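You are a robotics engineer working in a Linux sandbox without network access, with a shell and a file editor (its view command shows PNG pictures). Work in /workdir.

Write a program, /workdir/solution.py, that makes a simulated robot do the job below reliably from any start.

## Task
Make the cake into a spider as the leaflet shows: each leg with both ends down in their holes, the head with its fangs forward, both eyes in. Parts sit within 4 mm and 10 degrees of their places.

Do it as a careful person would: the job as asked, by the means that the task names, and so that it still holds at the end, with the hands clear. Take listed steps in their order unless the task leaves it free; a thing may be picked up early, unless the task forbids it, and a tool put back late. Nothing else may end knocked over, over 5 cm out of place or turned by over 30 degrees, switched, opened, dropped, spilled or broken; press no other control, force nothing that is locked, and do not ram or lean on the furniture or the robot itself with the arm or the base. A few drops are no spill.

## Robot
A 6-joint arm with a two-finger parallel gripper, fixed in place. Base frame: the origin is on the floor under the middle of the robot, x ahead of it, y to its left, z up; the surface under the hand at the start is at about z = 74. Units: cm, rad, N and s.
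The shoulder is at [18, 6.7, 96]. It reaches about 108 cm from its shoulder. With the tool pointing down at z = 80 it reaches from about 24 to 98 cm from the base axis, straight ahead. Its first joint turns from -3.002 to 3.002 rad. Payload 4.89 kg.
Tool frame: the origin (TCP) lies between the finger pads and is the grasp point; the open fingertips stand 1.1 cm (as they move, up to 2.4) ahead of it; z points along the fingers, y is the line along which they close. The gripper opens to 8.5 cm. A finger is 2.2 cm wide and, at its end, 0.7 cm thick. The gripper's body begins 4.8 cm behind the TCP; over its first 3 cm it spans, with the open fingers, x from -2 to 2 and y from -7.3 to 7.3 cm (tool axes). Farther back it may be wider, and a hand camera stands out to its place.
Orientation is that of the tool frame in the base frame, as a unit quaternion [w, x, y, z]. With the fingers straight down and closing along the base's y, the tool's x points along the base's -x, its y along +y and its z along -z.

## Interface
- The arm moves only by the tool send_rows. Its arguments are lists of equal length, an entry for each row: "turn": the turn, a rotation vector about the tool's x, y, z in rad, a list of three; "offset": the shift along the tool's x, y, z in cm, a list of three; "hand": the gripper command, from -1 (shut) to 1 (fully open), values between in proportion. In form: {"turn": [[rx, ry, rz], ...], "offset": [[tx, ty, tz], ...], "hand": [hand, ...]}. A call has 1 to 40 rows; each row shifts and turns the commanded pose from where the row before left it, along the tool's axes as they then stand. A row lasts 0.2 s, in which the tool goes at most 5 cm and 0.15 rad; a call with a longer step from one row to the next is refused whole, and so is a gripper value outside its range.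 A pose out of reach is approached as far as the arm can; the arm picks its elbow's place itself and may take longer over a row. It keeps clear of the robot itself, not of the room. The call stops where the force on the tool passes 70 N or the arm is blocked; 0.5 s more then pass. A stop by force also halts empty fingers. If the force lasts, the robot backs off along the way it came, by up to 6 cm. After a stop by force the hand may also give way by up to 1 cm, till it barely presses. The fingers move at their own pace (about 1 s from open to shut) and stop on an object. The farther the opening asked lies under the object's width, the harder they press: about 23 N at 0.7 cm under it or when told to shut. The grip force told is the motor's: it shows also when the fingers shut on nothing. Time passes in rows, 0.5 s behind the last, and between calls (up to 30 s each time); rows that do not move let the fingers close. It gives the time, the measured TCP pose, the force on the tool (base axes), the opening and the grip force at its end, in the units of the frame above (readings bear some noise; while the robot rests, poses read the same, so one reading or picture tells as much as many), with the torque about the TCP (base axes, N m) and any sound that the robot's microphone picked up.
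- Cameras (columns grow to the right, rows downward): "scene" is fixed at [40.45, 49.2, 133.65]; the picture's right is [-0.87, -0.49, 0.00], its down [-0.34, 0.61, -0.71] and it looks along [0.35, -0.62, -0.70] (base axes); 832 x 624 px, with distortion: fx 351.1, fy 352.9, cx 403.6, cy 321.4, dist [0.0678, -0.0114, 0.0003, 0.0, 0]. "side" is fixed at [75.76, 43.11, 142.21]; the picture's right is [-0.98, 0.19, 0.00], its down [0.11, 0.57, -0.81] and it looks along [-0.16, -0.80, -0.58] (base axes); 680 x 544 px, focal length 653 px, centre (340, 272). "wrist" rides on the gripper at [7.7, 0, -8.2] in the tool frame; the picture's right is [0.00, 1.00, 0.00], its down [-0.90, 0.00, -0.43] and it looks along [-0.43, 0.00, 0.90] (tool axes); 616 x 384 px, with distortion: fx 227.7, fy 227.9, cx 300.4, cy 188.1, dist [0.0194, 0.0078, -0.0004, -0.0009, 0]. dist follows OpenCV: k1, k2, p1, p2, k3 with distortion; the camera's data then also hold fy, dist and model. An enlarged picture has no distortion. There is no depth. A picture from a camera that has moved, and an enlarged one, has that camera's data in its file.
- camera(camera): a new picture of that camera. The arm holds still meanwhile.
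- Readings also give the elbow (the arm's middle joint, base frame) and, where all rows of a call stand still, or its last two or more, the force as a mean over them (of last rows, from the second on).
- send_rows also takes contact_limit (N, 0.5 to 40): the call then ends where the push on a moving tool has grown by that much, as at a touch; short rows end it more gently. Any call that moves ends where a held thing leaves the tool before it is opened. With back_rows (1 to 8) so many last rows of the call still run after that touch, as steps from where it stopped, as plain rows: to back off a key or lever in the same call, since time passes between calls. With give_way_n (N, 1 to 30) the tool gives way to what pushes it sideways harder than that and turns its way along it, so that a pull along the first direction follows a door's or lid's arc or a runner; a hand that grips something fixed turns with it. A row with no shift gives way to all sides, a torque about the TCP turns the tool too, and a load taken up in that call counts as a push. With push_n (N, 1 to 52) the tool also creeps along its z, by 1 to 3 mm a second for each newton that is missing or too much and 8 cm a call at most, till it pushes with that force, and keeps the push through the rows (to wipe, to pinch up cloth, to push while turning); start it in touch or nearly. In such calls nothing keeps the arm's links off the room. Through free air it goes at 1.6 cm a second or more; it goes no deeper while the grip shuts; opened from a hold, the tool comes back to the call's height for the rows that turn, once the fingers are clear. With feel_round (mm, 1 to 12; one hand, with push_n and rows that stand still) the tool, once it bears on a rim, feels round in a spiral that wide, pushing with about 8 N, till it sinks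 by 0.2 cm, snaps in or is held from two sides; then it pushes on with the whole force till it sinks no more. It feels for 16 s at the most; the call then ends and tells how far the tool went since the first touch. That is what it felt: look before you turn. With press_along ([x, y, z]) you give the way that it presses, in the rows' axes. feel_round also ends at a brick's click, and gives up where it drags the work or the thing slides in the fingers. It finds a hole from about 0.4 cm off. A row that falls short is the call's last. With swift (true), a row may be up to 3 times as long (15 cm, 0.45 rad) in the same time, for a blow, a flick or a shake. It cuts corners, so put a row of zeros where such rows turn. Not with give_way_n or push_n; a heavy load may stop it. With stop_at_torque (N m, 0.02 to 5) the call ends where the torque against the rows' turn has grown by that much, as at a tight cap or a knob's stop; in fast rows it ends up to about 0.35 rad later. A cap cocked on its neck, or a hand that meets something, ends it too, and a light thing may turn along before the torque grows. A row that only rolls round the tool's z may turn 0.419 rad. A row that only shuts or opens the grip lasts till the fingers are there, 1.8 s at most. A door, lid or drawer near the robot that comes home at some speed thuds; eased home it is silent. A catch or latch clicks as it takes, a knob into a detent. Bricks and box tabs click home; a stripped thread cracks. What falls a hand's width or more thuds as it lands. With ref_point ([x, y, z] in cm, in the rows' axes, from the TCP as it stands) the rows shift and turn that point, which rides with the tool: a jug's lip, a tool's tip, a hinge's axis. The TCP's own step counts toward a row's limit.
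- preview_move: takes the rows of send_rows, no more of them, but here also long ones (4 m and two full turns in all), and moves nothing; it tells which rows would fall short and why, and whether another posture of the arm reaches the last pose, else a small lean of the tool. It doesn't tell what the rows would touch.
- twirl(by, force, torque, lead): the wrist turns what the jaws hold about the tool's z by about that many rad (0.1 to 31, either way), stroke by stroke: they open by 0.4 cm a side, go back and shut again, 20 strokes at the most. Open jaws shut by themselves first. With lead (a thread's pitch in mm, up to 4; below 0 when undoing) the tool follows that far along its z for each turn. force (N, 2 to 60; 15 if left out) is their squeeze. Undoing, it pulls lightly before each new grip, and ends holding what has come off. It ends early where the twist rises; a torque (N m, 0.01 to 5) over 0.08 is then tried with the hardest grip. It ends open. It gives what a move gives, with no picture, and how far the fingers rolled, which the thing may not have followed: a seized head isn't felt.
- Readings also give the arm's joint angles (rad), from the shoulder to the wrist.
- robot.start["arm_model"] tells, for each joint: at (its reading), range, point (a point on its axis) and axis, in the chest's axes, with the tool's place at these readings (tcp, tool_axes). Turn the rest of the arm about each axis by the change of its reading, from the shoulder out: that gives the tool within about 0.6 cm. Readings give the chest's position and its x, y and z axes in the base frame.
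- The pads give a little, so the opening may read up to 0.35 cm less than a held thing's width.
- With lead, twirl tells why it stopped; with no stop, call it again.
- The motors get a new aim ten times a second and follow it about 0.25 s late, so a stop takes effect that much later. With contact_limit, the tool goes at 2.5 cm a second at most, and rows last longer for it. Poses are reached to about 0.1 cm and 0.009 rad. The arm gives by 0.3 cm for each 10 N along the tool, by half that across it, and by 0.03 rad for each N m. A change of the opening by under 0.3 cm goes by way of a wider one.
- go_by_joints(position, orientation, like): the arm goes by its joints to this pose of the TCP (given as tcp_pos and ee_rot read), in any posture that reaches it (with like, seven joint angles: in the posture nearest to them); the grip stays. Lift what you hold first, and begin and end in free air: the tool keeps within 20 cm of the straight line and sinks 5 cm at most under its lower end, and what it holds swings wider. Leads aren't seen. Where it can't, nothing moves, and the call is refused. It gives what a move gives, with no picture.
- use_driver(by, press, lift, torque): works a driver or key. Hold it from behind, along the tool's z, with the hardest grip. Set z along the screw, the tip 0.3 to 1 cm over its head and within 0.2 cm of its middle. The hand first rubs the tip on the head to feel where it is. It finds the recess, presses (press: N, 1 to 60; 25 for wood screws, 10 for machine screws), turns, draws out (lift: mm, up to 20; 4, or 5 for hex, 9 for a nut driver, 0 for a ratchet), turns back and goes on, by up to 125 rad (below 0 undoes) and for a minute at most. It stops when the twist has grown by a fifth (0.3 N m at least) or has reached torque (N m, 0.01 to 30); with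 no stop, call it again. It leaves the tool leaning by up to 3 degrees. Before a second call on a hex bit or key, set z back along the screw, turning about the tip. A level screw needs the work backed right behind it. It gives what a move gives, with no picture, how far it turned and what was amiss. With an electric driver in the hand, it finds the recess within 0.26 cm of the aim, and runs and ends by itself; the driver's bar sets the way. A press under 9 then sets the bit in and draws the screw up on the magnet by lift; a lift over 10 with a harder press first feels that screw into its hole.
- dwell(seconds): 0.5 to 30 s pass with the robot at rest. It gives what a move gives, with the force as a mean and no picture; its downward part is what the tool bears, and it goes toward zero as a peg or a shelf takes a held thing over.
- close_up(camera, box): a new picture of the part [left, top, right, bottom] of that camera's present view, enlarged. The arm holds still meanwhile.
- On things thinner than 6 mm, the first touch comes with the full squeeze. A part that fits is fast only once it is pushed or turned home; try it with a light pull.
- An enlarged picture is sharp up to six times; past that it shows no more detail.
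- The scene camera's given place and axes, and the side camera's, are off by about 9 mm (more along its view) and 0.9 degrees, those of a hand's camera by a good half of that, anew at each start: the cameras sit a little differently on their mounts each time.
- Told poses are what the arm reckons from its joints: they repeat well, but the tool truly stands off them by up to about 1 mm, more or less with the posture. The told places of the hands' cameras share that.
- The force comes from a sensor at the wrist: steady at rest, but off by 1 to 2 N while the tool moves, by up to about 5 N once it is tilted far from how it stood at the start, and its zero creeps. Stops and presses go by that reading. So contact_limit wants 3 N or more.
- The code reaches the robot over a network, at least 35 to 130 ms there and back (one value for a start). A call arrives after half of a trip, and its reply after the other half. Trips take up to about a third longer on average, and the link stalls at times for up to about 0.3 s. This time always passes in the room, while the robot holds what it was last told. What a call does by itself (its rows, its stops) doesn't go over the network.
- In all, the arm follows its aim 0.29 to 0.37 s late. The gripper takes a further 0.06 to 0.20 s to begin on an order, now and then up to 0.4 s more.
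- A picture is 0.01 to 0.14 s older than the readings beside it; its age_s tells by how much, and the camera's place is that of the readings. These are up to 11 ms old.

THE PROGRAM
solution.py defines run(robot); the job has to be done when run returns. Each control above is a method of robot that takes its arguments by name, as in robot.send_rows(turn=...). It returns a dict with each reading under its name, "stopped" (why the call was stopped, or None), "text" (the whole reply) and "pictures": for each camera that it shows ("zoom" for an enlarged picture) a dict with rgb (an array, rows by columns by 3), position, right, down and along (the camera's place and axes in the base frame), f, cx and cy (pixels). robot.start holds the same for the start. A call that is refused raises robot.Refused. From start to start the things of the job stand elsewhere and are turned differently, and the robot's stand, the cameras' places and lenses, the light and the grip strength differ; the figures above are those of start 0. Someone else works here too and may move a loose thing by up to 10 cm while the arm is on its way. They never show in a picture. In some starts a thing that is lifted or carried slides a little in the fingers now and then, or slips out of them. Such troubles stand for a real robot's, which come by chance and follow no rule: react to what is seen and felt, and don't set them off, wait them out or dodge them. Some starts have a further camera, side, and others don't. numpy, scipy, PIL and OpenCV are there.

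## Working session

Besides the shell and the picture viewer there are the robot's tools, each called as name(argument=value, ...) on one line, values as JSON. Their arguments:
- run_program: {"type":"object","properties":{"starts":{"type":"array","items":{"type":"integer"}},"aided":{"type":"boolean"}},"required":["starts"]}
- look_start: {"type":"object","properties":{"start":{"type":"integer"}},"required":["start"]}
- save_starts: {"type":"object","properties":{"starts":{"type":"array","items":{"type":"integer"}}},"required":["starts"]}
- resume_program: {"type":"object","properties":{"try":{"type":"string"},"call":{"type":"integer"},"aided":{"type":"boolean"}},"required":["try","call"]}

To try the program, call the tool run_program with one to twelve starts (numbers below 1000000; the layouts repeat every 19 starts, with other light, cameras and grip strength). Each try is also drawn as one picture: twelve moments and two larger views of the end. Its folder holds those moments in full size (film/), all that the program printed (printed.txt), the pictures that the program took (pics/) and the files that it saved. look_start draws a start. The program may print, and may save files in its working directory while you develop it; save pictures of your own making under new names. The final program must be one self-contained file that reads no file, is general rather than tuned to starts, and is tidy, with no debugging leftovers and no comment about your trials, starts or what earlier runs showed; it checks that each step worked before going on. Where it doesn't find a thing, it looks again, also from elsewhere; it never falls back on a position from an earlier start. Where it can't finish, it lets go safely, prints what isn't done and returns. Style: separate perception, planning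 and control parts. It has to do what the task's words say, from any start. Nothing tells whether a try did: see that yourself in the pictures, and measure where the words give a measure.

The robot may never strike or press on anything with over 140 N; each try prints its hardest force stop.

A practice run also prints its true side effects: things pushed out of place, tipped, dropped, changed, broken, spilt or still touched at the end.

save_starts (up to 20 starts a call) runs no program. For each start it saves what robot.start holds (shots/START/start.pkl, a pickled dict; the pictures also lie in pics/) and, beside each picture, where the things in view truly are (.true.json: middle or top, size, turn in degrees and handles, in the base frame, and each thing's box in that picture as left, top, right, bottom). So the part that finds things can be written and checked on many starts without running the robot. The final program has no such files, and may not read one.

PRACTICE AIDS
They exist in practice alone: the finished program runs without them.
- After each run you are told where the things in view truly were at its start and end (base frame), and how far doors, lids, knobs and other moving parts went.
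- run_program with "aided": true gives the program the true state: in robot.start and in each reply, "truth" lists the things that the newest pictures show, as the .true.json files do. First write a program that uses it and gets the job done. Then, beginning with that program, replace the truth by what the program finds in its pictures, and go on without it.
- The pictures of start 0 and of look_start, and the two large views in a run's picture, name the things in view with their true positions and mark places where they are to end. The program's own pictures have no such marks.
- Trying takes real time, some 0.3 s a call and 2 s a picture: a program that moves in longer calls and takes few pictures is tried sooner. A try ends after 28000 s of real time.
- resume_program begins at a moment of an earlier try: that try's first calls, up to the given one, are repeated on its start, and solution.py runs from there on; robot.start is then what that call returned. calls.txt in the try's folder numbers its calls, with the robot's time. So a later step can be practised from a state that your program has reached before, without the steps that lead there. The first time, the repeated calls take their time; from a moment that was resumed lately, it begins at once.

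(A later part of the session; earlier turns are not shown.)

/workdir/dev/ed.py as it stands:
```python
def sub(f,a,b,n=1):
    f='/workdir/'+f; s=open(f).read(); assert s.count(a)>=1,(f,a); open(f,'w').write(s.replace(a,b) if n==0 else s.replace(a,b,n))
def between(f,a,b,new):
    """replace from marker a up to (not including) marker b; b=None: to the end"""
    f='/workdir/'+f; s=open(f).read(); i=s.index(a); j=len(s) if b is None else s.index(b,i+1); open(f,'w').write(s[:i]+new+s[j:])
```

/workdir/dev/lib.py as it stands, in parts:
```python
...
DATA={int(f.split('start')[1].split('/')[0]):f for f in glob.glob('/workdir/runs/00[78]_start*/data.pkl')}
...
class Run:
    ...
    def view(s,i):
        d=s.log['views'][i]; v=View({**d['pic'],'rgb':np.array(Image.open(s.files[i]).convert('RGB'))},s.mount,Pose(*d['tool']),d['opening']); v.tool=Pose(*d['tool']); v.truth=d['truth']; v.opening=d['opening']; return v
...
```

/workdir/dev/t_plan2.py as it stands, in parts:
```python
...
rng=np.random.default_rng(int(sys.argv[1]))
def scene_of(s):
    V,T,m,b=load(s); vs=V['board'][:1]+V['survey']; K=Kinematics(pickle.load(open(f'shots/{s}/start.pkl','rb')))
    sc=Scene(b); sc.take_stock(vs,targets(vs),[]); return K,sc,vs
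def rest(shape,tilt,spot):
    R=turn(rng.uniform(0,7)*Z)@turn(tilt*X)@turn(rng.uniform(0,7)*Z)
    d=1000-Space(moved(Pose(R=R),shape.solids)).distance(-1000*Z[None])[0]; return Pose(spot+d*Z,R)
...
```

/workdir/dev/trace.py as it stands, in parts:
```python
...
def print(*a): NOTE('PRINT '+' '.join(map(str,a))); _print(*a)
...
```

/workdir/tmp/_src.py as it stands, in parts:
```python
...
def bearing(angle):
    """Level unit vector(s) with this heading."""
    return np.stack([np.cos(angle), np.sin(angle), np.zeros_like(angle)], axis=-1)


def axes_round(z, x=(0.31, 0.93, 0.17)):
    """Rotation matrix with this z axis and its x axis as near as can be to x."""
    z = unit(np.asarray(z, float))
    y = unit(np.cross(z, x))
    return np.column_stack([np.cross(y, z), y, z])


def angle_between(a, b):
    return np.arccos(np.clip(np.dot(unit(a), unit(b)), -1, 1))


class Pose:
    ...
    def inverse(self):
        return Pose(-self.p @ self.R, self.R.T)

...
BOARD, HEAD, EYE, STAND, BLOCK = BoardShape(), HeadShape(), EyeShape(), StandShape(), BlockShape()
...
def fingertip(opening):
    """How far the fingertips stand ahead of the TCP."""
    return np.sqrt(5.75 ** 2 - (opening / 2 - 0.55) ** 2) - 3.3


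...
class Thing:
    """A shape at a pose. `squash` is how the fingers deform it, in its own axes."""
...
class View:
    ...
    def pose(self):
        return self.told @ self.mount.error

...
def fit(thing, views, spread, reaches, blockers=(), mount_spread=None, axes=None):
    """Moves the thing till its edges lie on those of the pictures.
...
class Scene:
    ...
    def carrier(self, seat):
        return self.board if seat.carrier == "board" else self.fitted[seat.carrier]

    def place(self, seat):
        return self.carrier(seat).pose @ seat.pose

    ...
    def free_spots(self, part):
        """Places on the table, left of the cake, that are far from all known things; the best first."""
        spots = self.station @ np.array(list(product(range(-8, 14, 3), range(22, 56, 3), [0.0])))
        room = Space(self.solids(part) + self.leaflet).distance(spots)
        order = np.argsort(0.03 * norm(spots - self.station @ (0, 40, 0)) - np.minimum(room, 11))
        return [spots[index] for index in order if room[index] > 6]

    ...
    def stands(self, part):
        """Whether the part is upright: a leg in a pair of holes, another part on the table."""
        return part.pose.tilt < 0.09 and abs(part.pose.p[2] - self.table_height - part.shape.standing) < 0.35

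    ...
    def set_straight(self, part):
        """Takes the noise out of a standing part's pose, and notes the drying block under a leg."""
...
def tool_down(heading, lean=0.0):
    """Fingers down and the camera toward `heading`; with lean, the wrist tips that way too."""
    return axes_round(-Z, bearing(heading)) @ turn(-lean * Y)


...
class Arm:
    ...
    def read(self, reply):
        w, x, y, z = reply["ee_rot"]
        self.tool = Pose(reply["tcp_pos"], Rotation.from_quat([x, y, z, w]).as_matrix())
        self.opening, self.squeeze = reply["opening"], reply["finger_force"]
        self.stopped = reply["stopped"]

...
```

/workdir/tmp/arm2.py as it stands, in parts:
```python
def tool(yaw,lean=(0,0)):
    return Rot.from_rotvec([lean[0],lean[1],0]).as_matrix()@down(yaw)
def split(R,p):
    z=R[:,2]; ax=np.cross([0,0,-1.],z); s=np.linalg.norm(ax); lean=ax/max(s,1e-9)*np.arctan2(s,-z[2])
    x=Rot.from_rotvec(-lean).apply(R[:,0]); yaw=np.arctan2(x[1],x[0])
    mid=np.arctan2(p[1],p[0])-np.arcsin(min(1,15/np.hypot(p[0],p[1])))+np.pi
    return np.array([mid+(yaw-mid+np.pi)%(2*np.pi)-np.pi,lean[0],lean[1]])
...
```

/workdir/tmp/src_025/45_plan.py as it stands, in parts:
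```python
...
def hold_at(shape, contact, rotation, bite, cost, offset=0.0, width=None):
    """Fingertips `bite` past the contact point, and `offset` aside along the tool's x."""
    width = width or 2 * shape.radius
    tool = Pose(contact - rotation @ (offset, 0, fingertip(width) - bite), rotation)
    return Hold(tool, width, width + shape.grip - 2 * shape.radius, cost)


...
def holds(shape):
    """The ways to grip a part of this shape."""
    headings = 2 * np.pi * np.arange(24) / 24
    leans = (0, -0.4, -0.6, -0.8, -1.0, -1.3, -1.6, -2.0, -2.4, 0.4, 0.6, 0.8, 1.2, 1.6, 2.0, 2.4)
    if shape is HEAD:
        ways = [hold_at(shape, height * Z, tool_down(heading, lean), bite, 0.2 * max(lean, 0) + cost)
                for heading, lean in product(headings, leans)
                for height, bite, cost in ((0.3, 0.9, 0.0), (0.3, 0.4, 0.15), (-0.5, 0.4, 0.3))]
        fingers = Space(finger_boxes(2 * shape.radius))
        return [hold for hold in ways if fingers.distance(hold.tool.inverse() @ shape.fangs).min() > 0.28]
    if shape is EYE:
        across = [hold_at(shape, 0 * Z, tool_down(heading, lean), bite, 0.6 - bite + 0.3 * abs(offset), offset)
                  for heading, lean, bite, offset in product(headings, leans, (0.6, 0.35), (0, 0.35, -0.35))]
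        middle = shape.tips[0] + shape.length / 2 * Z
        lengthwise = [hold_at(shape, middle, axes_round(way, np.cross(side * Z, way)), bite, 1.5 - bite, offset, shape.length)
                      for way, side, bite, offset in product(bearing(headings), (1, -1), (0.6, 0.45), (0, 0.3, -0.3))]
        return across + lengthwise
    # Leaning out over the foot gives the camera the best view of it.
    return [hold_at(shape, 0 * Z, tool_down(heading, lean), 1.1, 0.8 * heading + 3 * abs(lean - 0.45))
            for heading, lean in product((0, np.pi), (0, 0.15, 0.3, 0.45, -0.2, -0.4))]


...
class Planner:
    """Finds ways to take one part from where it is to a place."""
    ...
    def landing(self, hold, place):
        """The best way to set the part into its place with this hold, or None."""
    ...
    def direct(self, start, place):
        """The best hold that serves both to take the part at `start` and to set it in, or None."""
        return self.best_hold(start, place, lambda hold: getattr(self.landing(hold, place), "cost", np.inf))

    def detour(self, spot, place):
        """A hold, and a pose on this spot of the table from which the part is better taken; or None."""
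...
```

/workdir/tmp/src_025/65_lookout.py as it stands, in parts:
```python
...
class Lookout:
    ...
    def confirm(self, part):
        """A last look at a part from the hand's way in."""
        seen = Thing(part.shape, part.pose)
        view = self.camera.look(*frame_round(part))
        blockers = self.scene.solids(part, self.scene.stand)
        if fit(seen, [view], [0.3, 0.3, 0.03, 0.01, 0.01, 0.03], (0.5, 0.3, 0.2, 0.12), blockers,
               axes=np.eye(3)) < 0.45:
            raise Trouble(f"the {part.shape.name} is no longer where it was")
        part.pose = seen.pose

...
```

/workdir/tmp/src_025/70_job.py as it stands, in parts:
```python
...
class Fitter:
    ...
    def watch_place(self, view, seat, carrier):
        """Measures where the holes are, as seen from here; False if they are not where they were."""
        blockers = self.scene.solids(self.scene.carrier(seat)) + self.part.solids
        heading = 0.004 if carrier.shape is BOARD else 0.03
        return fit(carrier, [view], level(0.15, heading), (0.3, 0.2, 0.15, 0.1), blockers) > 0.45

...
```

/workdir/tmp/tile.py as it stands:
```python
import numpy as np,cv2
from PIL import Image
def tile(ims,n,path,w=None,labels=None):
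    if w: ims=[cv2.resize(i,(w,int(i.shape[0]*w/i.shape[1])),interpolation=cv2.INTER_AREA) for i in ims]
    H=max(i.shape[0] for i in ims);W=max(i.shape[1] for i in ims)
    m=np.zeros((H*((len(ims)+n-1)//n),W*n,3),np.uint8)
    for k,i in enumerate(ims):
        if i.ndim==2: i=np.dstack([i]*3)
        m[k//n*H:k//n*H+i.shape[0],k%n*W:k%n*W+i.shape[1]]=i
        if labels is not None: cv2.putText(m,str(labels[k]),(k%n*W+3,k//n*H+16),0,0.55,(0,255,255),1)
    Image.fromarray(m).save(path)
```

```bash
cd /workdir && cat src/70_job.py; cat dev/trace.py dev/brief.py dev/ed.py
```

```text
# =============================================================================
# Control: taking a part and setting it in
# =============================================================================

class Fitter:
    """Handles one part at a time."""
    LOOK_HEIGHT = 3.5   # over its place, where a part and its holes are measured
    TOUCH = 4.0         # the push at which a move near things ends

    def __init__(self, arm, lookout):
        self.arm, self.lookout, self.scene = arm, lookout, lookout.scene
        self.part = None
        self.hold = None
        self.origin = None      # the tool's pose where the part was taken

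    def pinch(self, part, hold):
        """Closes the fingers lightly. They land a little differently each time, and a dent narrows a part."""
        for less in (0, 0, 0.03, 0.06, 0.09, 0.12, 0.15, 0.18):
            self.arm.set_opening(hold.grip - less)
            if self.arm.mean_squeeze() > 0.25:
                return
            self.arm.set_opening(hold.width + 0.55)
            self.arm.set_opening(hold.width + 0.7)
            self.lookout.confirm(part)
        raise Trouble(f"the fingers do not get hold of the {part.shape.name}")

    def pick(self, part, hold):
        arm = self.arm
        arm.set_opening(hold.width + 2 * GAP)
        arm.travel(backed_off(part.pose @ hold.tool, STAND_OFF))
        self.lookout.confirm(part)
        goal = part.pose @ hold.tool
        if arm.creep(backed_off(goal, 2.0), 0.5, self.TOUCH) > 0.4 or arm.creep(goal, 0.3, self.TOUCH) > 0.3:
            raise Trouble(f"something is in the way to the {part.shape.name}")
        self.pinch(part, hold)
        self.scene.loose.remove(part)
        self.part, self.hold, self.origin = part, hold, arm.tool
        held = arm.tool.inverse() @ part.pose
        self.note_hold(held.shifted((hold.tool.inverse().p - held.p)[1] * Y))
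        across = held.R[1]
        part.squash = np.eye(3) - (1 - hold.grip / hold.width) * np.outer(across, across)
        self.carry(arm.move, arm.tool.shifted(2.5 * Z), stride=0.6)
        self.watch_part(closely=not isinstance(part.shape, LegShape))

    def note_hold(self, held):
        """Takes note of the part's pose in the tool frame."""
        self.hold = self.hold._replace(tool=held.inverse())
        self.arm.load = held @ self.part.shape.tips

    def tool_for(self, place, height):
        return place.shifted(height * Z) @ self.hold.tool

    def tool_to_look(self, place):
        """Over the place; a hand that leans under its camera stands back, or the fingers would hide the holes."""
        tool = self.tool_for(place, self.LOOK_HEIGHT)
        return backed_off(tool, 9 * max(tool.R[2, 0], 0))

    def carry(self, move, *goal, **options):
        """Makes the move; where the robot feels the part go, looks whether it is still there."""
        for _ in range(4):
            try:
                return move(*goal, **options)
            except Slip:
                self.watch_part()
        raise Trouble(f"the {self.part.shape.name} keeps slipping")

    def watch_part(self, place=None, closely=False):
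        """Measures how the part sits in the fingers; gives the view, which shows its place too."""
        part, arm = self.part, self.arm
        part.pose = arm.tool @ self.hold.tool.inverse()
        view = self.lookout.camera.look(*frame_round(part, place))
        quality = fit_in_hand(part, view, arm.tool, self.scene.solids(), closely)
        if quality < 0.75 and not arm.feels_part() or quality < 0.3 and isinstance(part.shape, LegShape):
            raise Trouble(f"the {part.shape.name} is not in the fingers")
        self.note_hold(arm.tool.inverse() @ part.pose)
        return view

    def watch_place(self, view, seat, carrier):
        """Measures where the holes are, as seen from here; False if they are not where they were."""
        blockers = self.scene.solids(self.scene.carrier(seat)) + self.part.solids
        heading = 0.004 if carrier.shape is BOARD else 0.03
        return fit(carrier, [view], level(0.15, heading), (0.3, 0.2, 0.15, 0.1), blockers) > 0.45

    def plan_landing(self, place):
        """The part's pose in this place, turned as suits the hand, and how far over it to let go."""
        landing = Planner(self.arm.kinematics, self.scene, self.part).landing(self.hold, place)
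        if landing is None:
            raise Trouble(f"the {self.part.shape.name} cannot be set in as it is held")
        return place @ landing.spin, landing.drop

    def hover(self, seat):
        """Brings the part high over its holes; gives the thing that they are in, as seen from there."""
        for _ in range(3):
            carrier = Thing(self.scene.carrier(seat).shape, self.scene.carrier(seat).pose)
            place, _ = self.plan_landing(carrier.pose @ seat.pose)
            self.carry(self.arm.travel, raised(self.tool_to_look(place), self.arm.load))
            if self.watch_place(self.watch_part(place), seat, carrier):
                return carrier
            self.carry(self.lookout.refind_board)
        raise Trouble(f"the place of the {seat.label} is not seen")

    def line_up(self, seat, carrier):
        """Measures part and holes from close by; False if either was not as expected."""
        place, _ = self.plan_landing(carrier.pose @ seat.pose)
        tool, before = self.tool_to_look(place), self.arm.load
        if isinstance(seat.shape, LegShape):    # a step to the rear sets the foot off against the plain board
            tool = tool.shifted(1.1 * np.sign(seat.pose.p[1]) * place.R[:, 1])
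        self.carry(self.arm.move, tool, stride=2.0)
        if not self.watch_place(self.watch_part(place, closely=True), seat, carrier):
            carrier.pose = self.hover(seat).pose
            return False
        return norm(self.arm.load - before).max() < 0.5

    def lower(self, seat, carrier, stir):
        """Lowers the part's pegs into their holes; True if they went in."""
        arm, shape = self.arm, self.part.shape
        place, drop = self.plan_landing(carrier.pose @ seat.pose)
        self.carry(arm.move, self.tool_for(place, shape.peg + 1.2), stride=1.0)
        arm.creep(self.tool_for(place, shape.peg + 0.2), 0.3, self.TOUCH)
        arm.creep(self.tool_for(place, drop - 0.1), 0.08 if stir else 0.2, self.TOUCH, stir)
        view = self.watch_part(place, closely=True)
        self.watch_place(view, seat, Thing(carrier.shape, carrier.pose))
        off = place.step_to(self.part.pose)
        return norm(off[:2]) < 0.3 and off[2] < drop + 0.35 and misfit(shape, self.part.pose, place)[1] < 0.12

    def set_in(self, seat):
        """Puts the held part into its holes."""
        carrier, attempt = self.hover(seat), 0
        for _ in range(9):
            if self.line_up(seat, carrier):
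                if self.lower(seat, carrier, stir=0.1 * min(attempt + (seat.shape is HEAD), 2)):
                    return
                attempt += 1
                self.carry(self.arm.move, self.arm.tool.shifted(2.5 * Z), stride=0.6)
        raise Trouble(f"the {seat.label} does not go in")

    def let_go(self):
        """Opens the fingers and draws the hand back."""
        arm = self.arm
        if self.part is not None:
            arm.set_opening(self.hold.width + 2 * GAP)
            self.part.squash = np.eye(3)
        self.part, arm.load = None, arm.load[:0]
        arm.move(backed_off(arm.tool, 2.0), backed_off(arm.tool, STAND_OFF), stride=2.0)

    def put_down(self, tool):
        """Brings the hand with the part down to this pose, or till the part rests on something."""
        self.carry(self.arm.travel, tool.shifted(2.5 * Z))
        self.arm.creep(tool, 0.1, self.TOUCH, stir=0.1 * isinstance(self.part.shape, LegShape))

    def give_up(self):
        """Frees the hand; a part that is still in it goes back to where it was taken."""
        try:
            if self.part is not None and self.arm.feels_part():
                self.put_down(self.origin)
        finally:
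            self.let_go()

    def shift(self, part, hold, rest):
        """Puts a part down elsewhere on the table, turned another way."""
        self.pick(part, hold)
        self.carry(self.arm.travel, self.tool_for(rest, self.LOOK_HEIGHT))
        self.watch_part(closely=True)
        self.put_down(self.tool_for(rest, 0.0))
        self.let_go()
        part.pose = rest
        self.scene.loose.append(part)

    def transfer(self, part, seat, hold):
        self.pick(part, hold)
        self.set_in(seat)
        self.let_go()
        part.pose = self.scene.place(seat)
        self.scene.note_fitted(seat, part)


# =============================================================================
# The job
# =============================================================================

class Job:
    TRIES = 5       # for each part

    def __init__(self, robot):
        self.arm = Arm(robot)
        self.lookout = Lookout(robot, self.arm)
        self.scene = self.lookout.begin()
        self.fitter = Fitter(self.arm, self.lookout)
        self.failures = {seat.label: 0 for seat in self.scene.seats}

    def next_seat(self):
        """The first open seat of the leaflet that is still worth a try."""
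        for seat in self.scene.open_seats():
            if self.failures[seat.label] < self.TRIES and seat.carrier in ("board", *self.scene.fitted):
                return seat
        return None

    def planner(self, part):
        return Planner(self.arm.kinematics, self.scene, part)

    def fit_directly(self, part, seat):
        """Takes the part to the seat in one hold, if it is not there already; False if no hold serves."""
        scene = self.scene
        if not (isinstance(part.shape, LegShape) and scene.stands(part)):
            self.lookout.inspect(part)
        for other in scene.open_seats(part.shape):
            if scene.sits(other, part):
                scene.note_fitted(other, part)
                return True
        hold = self.planner(part).direct(part.pose, scene.place(seat))
        if hold is not None:
            self.fitter.transfer(part, seat, hold)
        return hold is not None

    def fill(self, seat):
        """Fits a part to the seat, by way of the table if none can be taken there as it lies."""
        place = self.scene.place(seat)
        parts = [part for part in self.scene.loose if part.shape is seat.shape]
        parts.sort(key=lambda part: (part.pose.tilt < 0.8, norm(part.pose.p - place.p)))
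        if any(self.fit_directly(part, seat) for part in parts):
            return
        for part in parts:
            for _ in range(4):
                detour = self.planner(part).detour(self.lookout.bare_spot(part), place)
                if detour is None:
                    break
                self.fitter.shift(part, *detour)
                if self.fit_directly(part, seat):
                    return
        raise Trouble(f"no {seat.shape.name} to take")

    def check(self):
        count = len(self.scene.fitted)
        self.lookout.review()
        if len(self.scene.fitted) < count:
            raise Trouble("a part does not sit in its place")

    def recover(self):
        try:
            self.fitter.give_up()
        except Trouble as trouble:
            print(f"While freeing the hand: {trouble}")

    def work(self):
        stock_known = False
        while (seat := self.next_seat()) is not None:
            try:
                if not stock_known:
                    self.lookout.survey()
                self.fill(seat)
                stock_known = True
                if not self.scene.open_seats(seat.shape):
                    self.check()
            except Trouble as trouble:
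                print(f"{seat.label}: {trouble}")
                self.failures[seat.label] += 1
                stock_known = False
                self.recover()


def run(robot):
    try:
        job = Job(robot)
    except Trouble as trouble:
        print(f"Nothing is done: {trouble}")
        return
    job.work()
    undone = [seat.label for seat in job.scene.open_seats()]
    print("Not done: " + ", ".join(undone) if undone else "The spider is complete.")

# ---- dev tracing
import pickle, time, sys
LOG=dict(views=[],fits=[],sends=[]); TR={'truth':[],'t':0}
_look=HandCamera.look
def look(self,target,radius):
    rb=self.robot
    class R:
        def close_up(s,**k):
            r=rb.close_up(**k); TR['truth']=r.get('truth',[]); TR['pic']={k:v for k,v in r['pictures']['zoom'].items() if k!='rgb'}; return r
    self.robot=R()
    try: v=_look(self,target,radius)
    finally: self.robot=rb
    v.index=len(LOG['views']); v.truth=TR['truth']
    LOG['views'].append(dict(pic=TR['pic'],tool=(self.arm.tool.p,self.arm.tool.R),opening=self.arm.opening,truth=TR['truth'],call=len(LOG['sends'])+len(LOG['views'])+1,who=sys._getframe(1).f_code.co_name))
    return v
HandCamera.look=look
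_fit=fit
def fit(thing,views,spread,reaches,blockers=(),mount_spread=None,**kw):
    p0=thing.pose; q=_fit(thing,views,spread,reaches,blockers,mount_spread,**kw); who=sys._getframe(1).f_code.co_name
    if who not in('recognise','attempt','candidates'):
        m=views[0].mount.error
        LOG['fits'].append(dict(who=who,shape=thing.shape.name,views=[getattr(v,'index',-1) for v in views],prior=(p0.p,p0.R),pose=(thing.pose.p,thing.pose.R),squash=thing.squash,q=q,spread=spread,reaches=reaches,mount=(m.p,m.R),blockers=[(b.pose.p,b.pose.R,b.half,b.radius,b.fillet,b.dark) for b in blockers]))
        d=p0.step_to(thing.pose)
        NOTE(f"  fit {who} {thing.shape.name} v{getattr(views[0],'index',-1)} q={q:.2f} d={np.round(d[:3],2)} r={np.round(np.degrees(d[3:]),1)}")
    return q
_fih=fit_in_hand
def fit_in_hand(thing,view,tool,blockers,closely):
    p0=thing.pose; q=_fih(thing,view,tool,blockers,closely); m=view.mount.error
    LOG['fits'].append(dict(who='fit_in_hand',shape=thing.shape.name,views=[view.index],prior=(p0.p,p0.R),pose=(thing.pose.p,thing.pose.R),squash=thing.squash,q=q,spread=None,reaches=(.12,),mount=(m.p,m.R),blockers=[(b.pose.p,b.pose.R,b.half,b.radius,b.fillet,b.dark) for b in blockers]))
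    d=p0.step_to(thing.pose)
    NOTE(f"  held {thing.shape.name} v{view.index} q={q:.2f} d={np.round(d[:3],2)} r={np.round(np.degrees(d[3:]),1)} z={thing.pose.p[2]:.2f}")
    return q
LINES=[]
def NOTE(s): LINES.append(s)
_send=Arm.send
def send(self,steps,**o):
    rb=self.robot
    class R:
        Refused=rb.Refused
        def send_rows(s,**k):
            r=rb.send_rows(**k); TR['t']=r['t']; TR['f']=r['ft_force']; LOG['sends'].append(dict(t=r['t'],tcp=r['tcp_pos'],f=r['ft_force'],stopped=r['stopped'],opening=r['opening'],squeeze=r['finger_force'],text=r['text'] if 'sound' in r['text'] or 'heard' in r['text'] else ''))
            if r['stopped']: NOTE(f"  STOP call {len(LOG['sends'])+len(LOG['views'])} {r['stopped'][:90]} f={r['ft_force']} sq={r['finger_force']}")
            if r.get('sound'): NOTE(f"  SOUND {r['sound']}")
            return r
    self.robot=R()
    try: return _send(self,steps,**o)
    finally: self.robot=rb
Arm.send=send
def wrap(cls,name,fmt):
    f=getattr(cls,name)
    def g(self,*a,**k):
        r=f(self,*a,**k); NOTE(fmt(self,r,*a,**k)); return r
    setattr(cls,name,g)
wrap(Arm,"creep",lambda s,r,goal,*a,**k:f"  creep{a} left={np.round(s.tool.p-goal.p,2)} rot={np.degrees(norm(s.tool.step_to(goal)[3:])):.1f} f={TR['f']} sq={s.squeeze}")
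wrap(Arm,'set_opening',lambda s,r,o:f"  opening {o:.2f} -> {s.opening} sq={s.squeeze} f={TR.get('f')}")
wrap(Arm,'mean_squeeze',lambda s,r:f"  mean squeeze {r:.2f}")
wrap(Fitter,'lower',lambda s,r,seat,c,stir:f"  lower drop={s.plan_landing(c.pose@seat.pose)[1]:.1f} stir={stir} ok={r} off={np.round(s.part.pose.p-(c.pose@seat.pose).p,2)}")
wrap(Lookout,'survey',lambda s,r:"survey: "+'; '.join(f"{p.shape.name} {np.round(p.pose.p,1)} t{np.degrees(p.pose.tilt):.0f}" for p in s.scene.loose)+f" stand={s.scene.stand is not None}")
wrap(Lookout,'inspect',lambda s,r,p:f"inspect: {p.shape.name} {np.round(p.pose.p,2)} t{np.degrees(p.pose.tilt):.0f}")
_tr=Fitter.transfer
def transfer(self,part,seat,plan):
    NOTE(f"== {seat.label} t={TR['t']} call={len(LOG['sends'])+len(LOG['views'])} from {np.round(part.pose.p,1)} lean={np.degrees(angle_between(plan.tool.R[:,2],-Z)):.0f}")
    return _tr(self,part,seat,plan)
Fitter.transfer=transfer
_sh=Fitter.shift
def shift(self,part,hold,rest):
    NOTE(f"== shift {part.shape.name} t={TR['t']} call={len(LOG['sends'])+len(LOG['views'])} from {np.round(part.pose.p,1)} to {np.round(rest.p,1)} tilt {np.degrees(rest.tilt):.0f} lean={np.degrees(angle_between((rest@hold.tool).R[:,2],-Z)):.0f}")
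    return _sh(self,part,hold,rest)
Fitter.shift=shift
_bare=is_bare
def is_bare(view,spot,radius):
    r=_bare(view,spot,radius); NOTE(f"NOTE bare v{view.index} {np.round(spot)} {r}"); return r
_print=print
def print(*a): NOTE('PRINT '+' '.join(map(str,a))); _print(*a)
_run=run
def run(robot):
    np.set_printoptions(suppress=True,linewidth=200)
    try: _run(robot)
    finally:
        NOTE(f"end t={TR['t']} cpu={time.process_time():.0f}")
        open('trace.txt','w').write('\n'.join(LINES)+'\n'); pickle.dump(LOG,open('log.pkl','wb'))
"""condensed trace: python dev/brief.py 020_start2 [from-pattern]"""
import sys,re,glob
for name in sys.argv[1:]:
  for d in sorted(glob.glob(f'/workdir/runs/{name}')):
    out=[];cur=''
    for l in open(d+'/trace.txt').read().split('\n'):
        nums=lambda s:[float(x) for x in re.findall(r'-?\d+\.?\d*',s)]
        if l.startswith('=='):
            m=re.match(r'== (.*) t=(\d+).*call=(\d+).*lean=(\d+)',l); out.append('%s t%s c%s L%s:'%(''.join(w[0] for w in m[1].split()).upper(),m[2],m[3],m[4]))
        elif l.startswith('  held'):
            m=re.match(r'  held .* v(\d+) q=(\S+) d=(\[.*?\]) r=(\[.*?\])',l); q=float(m[2]); dd=nums(m[3]); r=nums(m[4])
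            big=max(map(abs,dd))>.15 or max(map(abs,r))>2.5
            out[-1]+=f" h{q*100:.0f}"+(f"(v{m[1]} {','.join('%.1f'%x for x in dd)} r{','.join('%.0f'%x for x in r)})" if big or q<.6 else '')
        elif l.startswith('  fit confirm') or l.startswith('  fit watch_place'):
            m=re.match(r'  fit (.).* v(\d+) q=(\S+) d=(\[.*?\])',l); q=float(m[3]); dd=nums(m[4])
            if q<.7 or max(map(abs,dd))>.15: out[-1]+=f" {m[1]}{q*100:.0f}(v{m[2]} {','.join('%.1f'%x for x in dd)})"
        elif l.startswith('  fit review'):
            m=re.match(r'  fit review (.*) v(\d+) q=(\S+) d=(\[.*?\]) r=(\[.*?\])',l); q=float(m[3]); dd=nums(m[4]); r=nums(m[5])
            if q<.7 or max(map(abs,dd))>.25 or max(map(abs,r[:2]))>4: out.append(f"  review {m[1]} v{m[2]} q{q} {dd} {r}")
        elif l.startswith('  lower'): out[-1]+=(' OK' if 'ok=True' in l else ' NO'+re.sub(r'\s+',' ',l.split('off=')[1]))+('' if 'drop=0.0' in l else 'd'+l.split('drop=')[1][:3])
        elif 'mean squeeze' in l: out[-1]+=' F'+l.split()[-1]
        elif l.startswith('  STOP'): out[-1]+=' SLIP' if 'left the tool' in l else ' stop'
        elif l.startswith('  SOUND'): out[-1]+=' <'+l[8:50]+'>'
        elif l.startswith('survey'):
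            its=l[8:].split('; '); out.append(f"  survey {sum('leg' in i and 't0' in i for i in its)} legs; "+'; '.join(re.sub(r'\s+',' ',i) for i in its if not('leg' in i and 't0' in i)))
        elif l.startswith(('PRINT','inspect','end','NOTE')): out.append('  '+l)
    print('#####',d.split('/')[-1]); print('\n'.join(out))
def sub(f,a,b,n=1):
    f='/workdir/'+f; s=open(f).read(); assert s.count(a)>=1,(f,a); open(f,'w').write(s.replace(a,b) if n==0 else s.replace(a,b,n))
def between(f,a,b,new):
    """replace from marker a up to (not including) marker b; b=None: to the end"""
    f='/workdir/'+f; s=open(f).read(); i=s.index(a); j=len(s) if b is None else s.index(b,i+1); open(f,'w').write(s[:i]+new+s[j:])
```

```bash
cd /workdir && python - <<'E'
import re,glob,collections
Q=collections.defaultdict(list)
for d in sorted(glob.glob('runs/025_start*')):
    L=open(d+'/trace.txt').read().split('\n'); cur=None
    for i,l in enumerate(L):
        if l.startswith('=='): cur=l.split(' t=')[0].split()[-1]
        if l.startswith('  lower') and 'watch_place' in L[i-1]:
            Q[cur].append((float(re.search(r'q=(\S+)',L[i-1])[1]),'ok=True' in l))
for k,v in Q.items(): print(k,len(v),sorted(q for q,ok in v if ok)[:12], sorted(q for q,ok in v if not ok)[:5])
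E
cat dev/t_plan2.py; cat dev/lib.py
```

```text
leg 84 [0.67, 0.67, 0.72, 0.74, 0.75, 0.75, 0.76, 0.78, 0.78, 0.78, 0.79, 0.8] [0.7, 0.86, 0.91, 0.97]
head 10 [0.3, 0.4, 0.45, 0.5, 0.6, 0.6, 0.9, 0.91, 0.95, 0.96] []
eye 20 [0.05, 0.2, 0.25, 0.3, 0.3, 0.3, 0.35, 0.35, 0.4, 0.4, 0.4, 0.45] []
exec(open('/workdir/dev/lib.py').read())
rng=np.random.default_rng(int(sys.argv[1]))
def scene_of(s):
    V,T,m,b=load(s); vs=V['board'][:1]+V['survey']; K=Kinematics(pickle.load(open(f'shots/{s}/start.pkl','rb')))
    sc=Scene(b); sc.take_stock(vs,targets(vs),[]); return K,sc,vs
def rest(shape,tilt,spot):
    R=turn(rng.uniform(0,7)*Z)@turn(tilt*X)@turn(rng.uniform(0,7)*Z)
    d=1000-Space(moved(Pose(R=R),shape.solids)).distance(-1000*Z[None])[0]; return Pose(spot+d*Z,R)
if __name__=='__main__':
 for s in sorted(DATA)[int(sys.argv[1])::4]:
    K,sc,vs=scene_of(s); sc.loose=[]
    for seat in sc.seats:
        if seat.shape in(HEAD,EYE) and seat.label!='left eye':
          for tilt in ((.8,1.45,np.pi) if seat.shape is HEAD else (1.72,1.72)):
            out=[]
            for k in range(5):
                while True:
                    spot=sc.station@(rng.uniform(-18,17),rng.uniform(13,52),0)
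                    if Space(sc.solids()+sc.leaflet).distance(spot[None]+Z)[0]>seat.shape.radius+1.5: break
                part=Thing(seat.shape,rest(seat.shape,tilt,spot)); sc.set_straight(part); sc.loose=[part]; t0=time.time(); txt=''
                for n in range(5):
                    pl=Planner(K,sc,part); h=pl.direct(part.pose,sc.place(seat)); d=lambda t:round(np.degrees(angle_between(t.R[:,2],-Z)))
                    if h: txt+=f'D{d(part.pose@h.tool)}/{d(h.tool)}'; break
                    dt=pl.detour(sc.free_spots(part)[0],sc.place(seat))
                    if dt is None: txt+=f'NONE{np.round(sc.station.inverse()@spot)[:2]}'; break
                    txt+=f's{d(part.pose@dt[0].tool)}/{d(dt[1]@dt[0].tool)}t{np.degrees(dt[1].tilt):.0f} '; part.pose=dt[1]; sc.set_straight(part)
                out.append(txt+(f'({time.time()-t0:.0f}s)' if time.time()-t0>3 else '')); sc.loose=[]
            print(s,seat.label,round(np.degrees(tilt)),' | '.join(out),flush=True)
        sc.fitted[seat.label]=Thing(seat.shape,sc.place(seat))
import sys,glob,pickle,json,time,os
sys.path.insert(0,'/workdir/tmp')
from tile import tile
def load_src(names=None):
    return ''.join(open(f).read() for f in sorted(glob.glob('/workdir/src/*.py')))
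exec(compile(load_src(),'/workdir/tmp/_src.py','exec'))
open('/workdir/tmp/_src.py','w').write(load_src())
np.set_printoptions(suppress=True,linewidth=200,precision=3)
def tool_of(r):
    q=r['ee_rot']; return Pose(r['tcp_pos'],Rotation.from_quat([*q[1:],q[0]]).as_matrix())
def truths(s):
    out=[]
    for f in sorted(glob.glob(f'/workdir/shots/{s}/pics/*.true.json')):
        d=json.load(open(f)); d=d if isinstance(d,list) else d.get('things',d)
        for t in d:
            if not any(o['name']==t['name'] and o['centre']==t['centre'] for o in out): out.append(t)
    return out
def draw(view,things,k=2,reach=.2,blockers=()):
    im=cv2.resize(view.rgb,None,fx=k,fy=k,interpolation=cv2.INTER_CUBIC)
    for t in things:
        P,N,o=measure_edges(t,view,reach,blockers)
        for q,d in zip(view.project(P),o):
            c=(255,0,0) if np.isnan(d) else (0,255,255) if abs(d)<.05+.6/view.scale(t.pose.p) else (255,0,255)
            cv2.circle(im,tuple(np.round(((q+.5)*k-.5)*8).astype(int)),10,c,-1,cv2.LINE_AA,3)
    return im
DATA={int(f.split('start')[1].split('/')[0]):f for f in glob.glob('/workdir/runs/00[78]_start*/data.pkl')}
def load(s,cal=True):
    d=pickle.load(open(DATA[s],'rb')); m=Mount(); V={}
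    for l in d['log']: V.setdefault(l['tag'],[]).append(View(l['pic'],m,Pose(*l['tool']),l['opening']))
    board=None
    if cal:
        (m.error.p,m.error.R),bp=pickle.load(open(f'/workdir/tmp/cal{s}.pkl','rb')); board=Thing(BOARD,Pose(*bp))
    return V,d['truth'],m,board
def dimfit(make,par,cases,reaches,free,blockers=lambda c:(),sd=.3):
    """cases: list of dict(pose,views,spread,mount_spread); make(par)->shape"""
    for reach in reaches:
        H=np.eye(len(free))/sd**2; g=np.zeros(len(free)); res=[]
        for c in cases:
            th=Thing(make(par),c['pose']); c['q']=fit(th,c['views'],c['spread'],[reach],blockers(c),c.get('ms')); c['pose']=th.pose
            A=[];B=[];D=[]
            for v in c['views']:
                eye=th.pose.inverse()@v.pose.p
                allp=lambda sh: th.pose@np.vstack([e.points for e in sh.edges(eye) if reach<=e.reach])
                P0=allp(th.shape); P,N,o=measure_edges(th,v,reach,blockers(c))
                if not len(P): continue
                idx=np.argmin(norm(P[:,None]-P0[None]),1); ok=~np.isnan(o)
                J=[]
                for k in free:
                    P1=allp(make({**par,k:par[k]+1e-4})); J.append(np.clip(((P1-P0)[idx]*N).sum(1)/1e-4,-20,20) if len(P1)==len(P0) else np.zeros(len(P)))
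                A.append(np.array(J).T[ok]); B.append(np.hstack([leverage(th.pose,P,N),-leverage(v.pose,P,N)])[ok]); D.append(o[ok])
            A,B,D=np.vstack(A),np.vstack(B),np.concatenate(D); w=1/(1+(D/(reach*.3))**2)/.08**2
            S=np.diag(np.concatenate([c['spread'],c.get('ms') or [1e-6]*6])**-2.)
            K=np.linalg.inv((B.T*w)@B+S); AB=(A.T*w)@B
            H+=(A.T*w)@A-AB@K@AB.T; g+=(A.T*w)@D-AB@K@((B.T*w)@D); res.append(np.median(abs(D)))
        st=np.linalg.solve(H,g); par={**par,**{k:par[k]+d for k,d in zip(free,st)}}
        print(reach,round(np.mean(res),4),np.round(np.mean([c['q'] for c in cases]),3))
    print({k:(round(float(par[k]),3),round(float(e),3)) for k,e in zip(free,np.sqrt(np.diag(np.linalg.inv(H))))})
    return par
def true_legs(T):
    out=[]
    for t in T:
        if 'chocolate leg' in t['name']:
            L=LONG_LEG if 'long' in t['name'] else SHORT_LEG; y=np.radians(t['yaw'])
            out.append(Thing(L,Pose.upright(np.array(t['centre'])*[1,1,0]+(-L.hip[0]-L.span/2)*bearing(y)+(80.2-L.hip[2])*Z,y)))
    return out
def wire(view,solids,im=None,k=2,col=(0,255,255)):
    if im is None: im=cv2.resize(view.rgb,None,fx=k,fy=k,interpolation=cv2.INTER_CUBIC)
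    for s in solids:
        C=np.array(list(product((-1,1),repeat=3))); u=(view.project(s.pose@(C*(s.half+[s.radius,s.radius,0]+s.fillet)))+.5)*k
        for i,j in combinations(range(8),2):
            if (C[i]!=C[j]).sum()==1: cv2.line(im,tuple(np.int32(u[i]*8)),tuple(np.int32(u[j]*8)),col,1,cv2.LINE_AA,3)
    return im
from PIL import Image
SHAPES={s.name:s for s in (BOARD,HEAD,EYE,STAND,SHORT_LEG,LONG_LEG)}
class Run:
    def __init__(s,name):
        s.dir=glob.glob(f'/workdir/runs/{name}')[0]; s.log=pickle.load(open(s.dir+'/log.pkl','rb')); s.files=sorted(glob.glob(s.dir+'/pics/*_zoom.png'),key=lambda f:int(os.path.basename(f).split('_')[0]))
        s.mount=Mount(); s.mount.error=Pose(*s.log["fits"][-1]["mount"]); s.fits=s.log['fits']
    def view(s,i):
        d=s.log['views'][i]; v=View({**d['pic'],'rgb':np.array(Image.open(s.files[i]).convert('RGB'))},s.mount,Pose(*d['tool']),d['opening']); v.tool=Pose(*d['tool']); v.truth=d['truth']; v.opening=d['opening']; return v
    def thing(s,f,key='pose'): return Thing(SHAPES[f['shape']],Pose(*f[key]),f['squash'])
    def blockers(s,f): return [Solid(Pose(p,R),h,r,fl,*(d or [round(r,2) in(6.5,.78,2.46,1.7) or round(fl,3) in(3.1,.415)])) for p,R,h,r,fl,*d in f['blockers']]
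    def show(s,i,k=1):
        v=s.view(i); im=cv2.resize(v.rgb,None,fx=k,fy=k,interpolation=cv2.INTER_CUBIC); base=im.copy()
        for f in s.fits:
            if i in f['views'] and f['who']!='spot_stand':
                d=draw(v,[s.thing(f)],k,f['reaches'][-1],s.blockers(f)); m=(d!=base).any(2); im[m]=d[m]
        return im
    def sheet(s,idx,path='/workdir/tmp/a.png',n=3,k=1,marks=True,w=None):
        tile([s.show(i,k) if marks else s.view(i).rgb for i in idx],n,path,w=w,labels=idx)
def targets(vs): return [v.pose.p+v.ray(v.size/2)*(78-v.pose.p[2])/v.ray(v.size/2)[2] for v in vs]
def groups(r,who,n):
    idx=[i for i,v in enumerate(r.log['views']) if v['who']==who]; return [idx[k:k+n] for k in range(0,len(idx)-n+1,n)]
def truth(r,idx,name): 
    out=[]
    for i in idx:
        for t in r.log['views'][i]['truth']:
            if name in t['name'] and t['centre'] not in out: out.append(t['centre'])
    return out
```

```bash
cd /workdir && python - <<'E'
import sys; sys.path.insert(0,'dev')
from ed import *
between('src/45_plan.py','    if shape is EYE:\n        across','    # Leaning out','''    if shape is EYE:
        waist, middle = -0.35 * Z, shape.tips[0] + shape.length / 2 * Z
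        across = [hold_at(shape, waist, tool_down(heading, lean), bite, 0.55 - bite + 0.3 * abs(offset), offset)
                  for heading, lean, bite, offset in product(headings, leans, (0.55, 0.4, 0.25), (0, 0.4, -0.4))]
        ways = [axes_round(way, np.cross(side * Z, way)) for way, side in product(bearing(headings), (1, -1))]
        lengthwise = [hold_at(shape, middle, way, bite, 1.5 - bite, offset, shape.length)
                      for way, bite, offset in product(ways, (0.6, 0.45), (0, 0.3, -0.3))]
        return across + lengthwise
''')
sub('src/65_lookout.py','''        if fit(seen, [view], [0.3, 0.3, 0.03, 0.01, 0.01, 0.03], (0.5, 0.3, 0.2, 0.12), blockers,
               axes=np.eye(3)) < 0.45:''','''        fixed = Z if self.scene.stands(part) else part.pose.p - view.pose.p
        if fit(seen, [view], [0.3, 0.3, 0.03, 0.01, 0.01, 0.03], (0.5, 0.3, 0.2, 0.12), blockers,
               axes=axes_round(fixed)) < 0.45:''')
sub('src/70_job.py','''        self.watch_place(view, seat, Thing(carrier.shape, carrier.pose))
''','''        if isinstance(shape, LegShape) and not self.watch_place(view, seat, Thing(BOARD, carrier.pose)):
            return False
''')
E
(timeout 500 python dev/t_plan2.py 0 > tmp/p0.txt &  timeout 500 python dev/t_plan2.py 1 > tmp/p1.txt; wait); cat tmp/p0.txt tmp/p1.txt | grep eye; nproc
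```

```text
0 right eye 99 s53/46t0 D0/0(10s) | s7/7t99 s41/57t0 D0/0(15s) | s7/7t99 s41/57t0 D0/0(15s) | s7/7t99 s53/46t0 D0/0(15s) | s41/57t0 D0/0(9s)
0 right eye 99 s53/46t0 D0/0(8s) | s53/46t0 D0/0(8s) | s7/7t99 s41/57t0 D0/0(13s) | NONE[-18.  27.] | s7/7t99 s7/7t99 s7/7t99 s41/57t0 D0/0(22s)
7 right eye 99 s7/7t99 s53/46t0 D0/0(15s) | s7/7t99 s7/7t99 s41/57t0 D0/0(20s) | s53/46t0 D0/0(11s) | s7/7t99 s53/46t0 D0/0(15s) | s41/57t0 D0/0(11s)
7 right eye 99 s7/7t99 s41/57t0 D0/0(15s) | s16/16t99 s53/46t0 D0/0(17s) | s7/7t99 s53/46t0 D0/0(17s) | s9/9t99 s41/57t0 D0/0(17s) | s53/46t0 D0/0(13s)
13 right eye 99 s7/7t99 s7/7t99 s7/7t99 s7/7t99 s7/7t99 (24s) | s9/9t99 s7/7t99 s7/7t99 s7/7t99 s7/7t99 (26s) | s16/16t99 s53/46t0 D0/0(18s) | s7/7t99 s7/7t99 s7/7t99 s7/7t99 s7/7t99 (25s) | s41/57t0 D0/0(11s)
3 right eye 99 NONE[-15.  32.] | s7/7t99 s53/46t0 D0/0(16s) | s7/7t99 s41/57t0 D0/0(18s) | s7/7t99 s41/57t0 D0/0(16s) | s7/7t99 s41/57t0 D0/0(16s)
3 right eye 99 s41/57t0 D0/0(9s) | s41/57t0 D0/0(9s) | s7/7t99 s41/57t0 D0/0(14s) | s7/7t99 s41/57t0 D0/0(15s) | s7/7t99 s7/7t99 s7/7t99 s41/57t0 D0/0(24s)
9 right eye 99 s7/7t99 s53/46t0 D0/0(14s) | s30/30t99 s7/7t99 s7/7t99 s53/46t0 D0/0(23s) | s16/16t99 s41/57t0 D0/0(15s) | NONE[-12.  32.] | s53/46t0 D0/0(9s)
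9 right eye 99 s39/39t99 s53/46t0 D0/0(16s) | s16/16t99 s41/57t0 D0/0(15s) | s41/57t0 D0/0(10s) | s41/57t0 D0/0(10s) | NONE[-11.  32.]
14 right eye 99 s41/57t0 D0/0(13s) | s7/7t99 s41/57t0 D0/0(18s) | s7/7t99 s7/7t99 s7/7t99 s7/7t99 s53/46t0 (27s) | s53/46t0 D0/0(14s) | s41/57t0 D0/0(14s)
14 right eye 99 s41/57t0 D0/0(13s) | s7/7t99 s53/46t0 D0/0(18s) | s7/7t99 s7/7t99 s53/46t0 D0/0(22s) | s41/57t0 D0/0(12s) | s41/57t0 D0/0(12s)
2
```

```bash
cd /workdir && cat > dev/t_plan3.py <<'E'
exec(open('/workdir/dev/t_plan2.py').read().split("if __name__")[0])
K,sc,vs=scene_of(sorted(DATA)[0]); sc.loose=[]
for seat in sc.seats:
    if seat.shape is EYE:
        for k in range(8):
            spot=sc.station@(rng.uniform(-5,12),rng.uniform(36,48),0)
            part=Thing(EYE,rest(EYE,1.72,spot)); sc.set_straight(part); sc.loose=[part]; t0=time.time()
            pl=Planner(K,sc,part); h=pl.direct(part.pose,sc.place(seat)); d=lambda t:round(np.degrees(angle_between(t.R[:,2],-Z)))
            if h:
                w=h.tool.inverse()@(-.35*Z)
                print(seat.label,f'D{d(part.pose@h.tool)}/{d(h.tool)} w={h.width} bite={fingertip(h.width)-w[2]:.2f} off={w[0]:.2f} drop={pl.landing(h,sc.place(seat)).drop:.1f}',f'{time.time()-t0:.1f}s',flush=True)
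            else:
                print(seat.label,'none',f'{time.time()-t0:.1f}s'); t0=time.time(); dt=pl.detour(sc.free_spots(part)[0],sc.place(seat))
                if dt:
                    h=dt[0]; w=h.tool.inverse()@(-.35*Z)
                    print(f'   s{d(part.pose@dt[0].tool)}/{d(dt[1]@dt[0].tool)}t{np.degrees(dt[1].tilt):.0f} w={h.width} bite={fingertip(h.width)-w[2]:.2f} off={w[0]:.2f}',f'{time.time()-t0:.1f}s',flush=True)
        sc.loose=[]
    sc.fitted[seat.label]=Thing(seat.shape,sc.place(seat))
E
python dev/t_plan3.py 0; cp src/45_plan.py tmp/new45.py; cp tmp/src_025/45_plan.py src/45_plan.py; echo OLD; python dev/t_plan3.py 0; cp tmp/new45.py src/45_plan.py
```

```text
left eye none 0.4s
left eye none 0.9s
   s41/57t0 w=1.9 bite=0.25 off=0.40 6.7s
left eye none 0.9s
   s53/46t0 w=1.9 bite=0.25 off=-0.40 6.3s
left eye none 0.2s
left eye none 0.2s
   s7/7t99 w=1.9 bite=0.40 off=-0.00 4.9s
left eye none 0.2s
left eye none 0.9s
   s53/46t0 w=1.9 bite=0.25 off=-0.40 5.8s
left eye none 0.8s
   s41/57t0 w=1.9 bite=0.25 off=0.40 5.5s
right eye none 0.9s
   s41/57t0 w=1.9 bite=0.25 off=0.00 5.0s
right eye none 0.2s
   s7/7t99 w=1.9 bite=0.40 off=0.00 5.1s
right eye none 0.1s
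   s16/16t99 w=1.9 bite=0.25 off=0.40 5.1s
right eye none 0.2s
   s7/7t99 w=1.9 bite=0.40 off=0.00 4.9s
right eye none 1.0s
   s53/46t0 w=1.9 bite=0.25 off=-0.40 4.9s
right eye none 0.2s
right eye none 0.2s
   s7/7t99 w=1.9 bite=0.40 off=0.00 4.9s
right eye none 0.2s
   s7/7t99 w=1.9 bite=0.40 off=0.00 5.0s
OLD
left eye none 0.3s
left eye D53/46 w=1.9 bite=0.11 off=-0.10 drop=0.6 0.5s
left eye D53/46 w=1.9 bite=0.11 off=-0.10 drop=0.6 0.5s
left eye none 0.1s
left eye none 0.1s
   s7/7t99 w=1.9 bite=0.36 off=-0.35 1.1s
left eye none 0.1s
left eye none 0.2s
   s41/57t0 w=1.9 bite=0.16 off=0.06 1.5s
left eye D53/46 w=1.9 bite=0.11 off=-0.10 drop=0.6 0.5s
right eye D53/46 w=1.9 bite=0.11 off=-0.10 drop=0.6 0.4s
right eye none 0.2s
   s7/7t99 w=1.9 bite=0.36 off=0.35 1.2s
right eye none 0.1s
   s9/9t99 w=3.05 bite=0.45 off=0.30 1.2s
right eye none 0.1s
   s7/7t99 w=1.9 bite=0.36 off=0.35 1.0s
right eye D53/46 w=1.9 bite=0.11 off=-0.10 drop=0.6 0.4s
right eye none 0.1s
right eye none 0.1s
   s7/7t99 w=1.9 bite=0.36 off=0.35 1.0s
right eye none 0.1s
   s7/7t99 w=1.9 bite=0.36 off=0.35 1.6s
```

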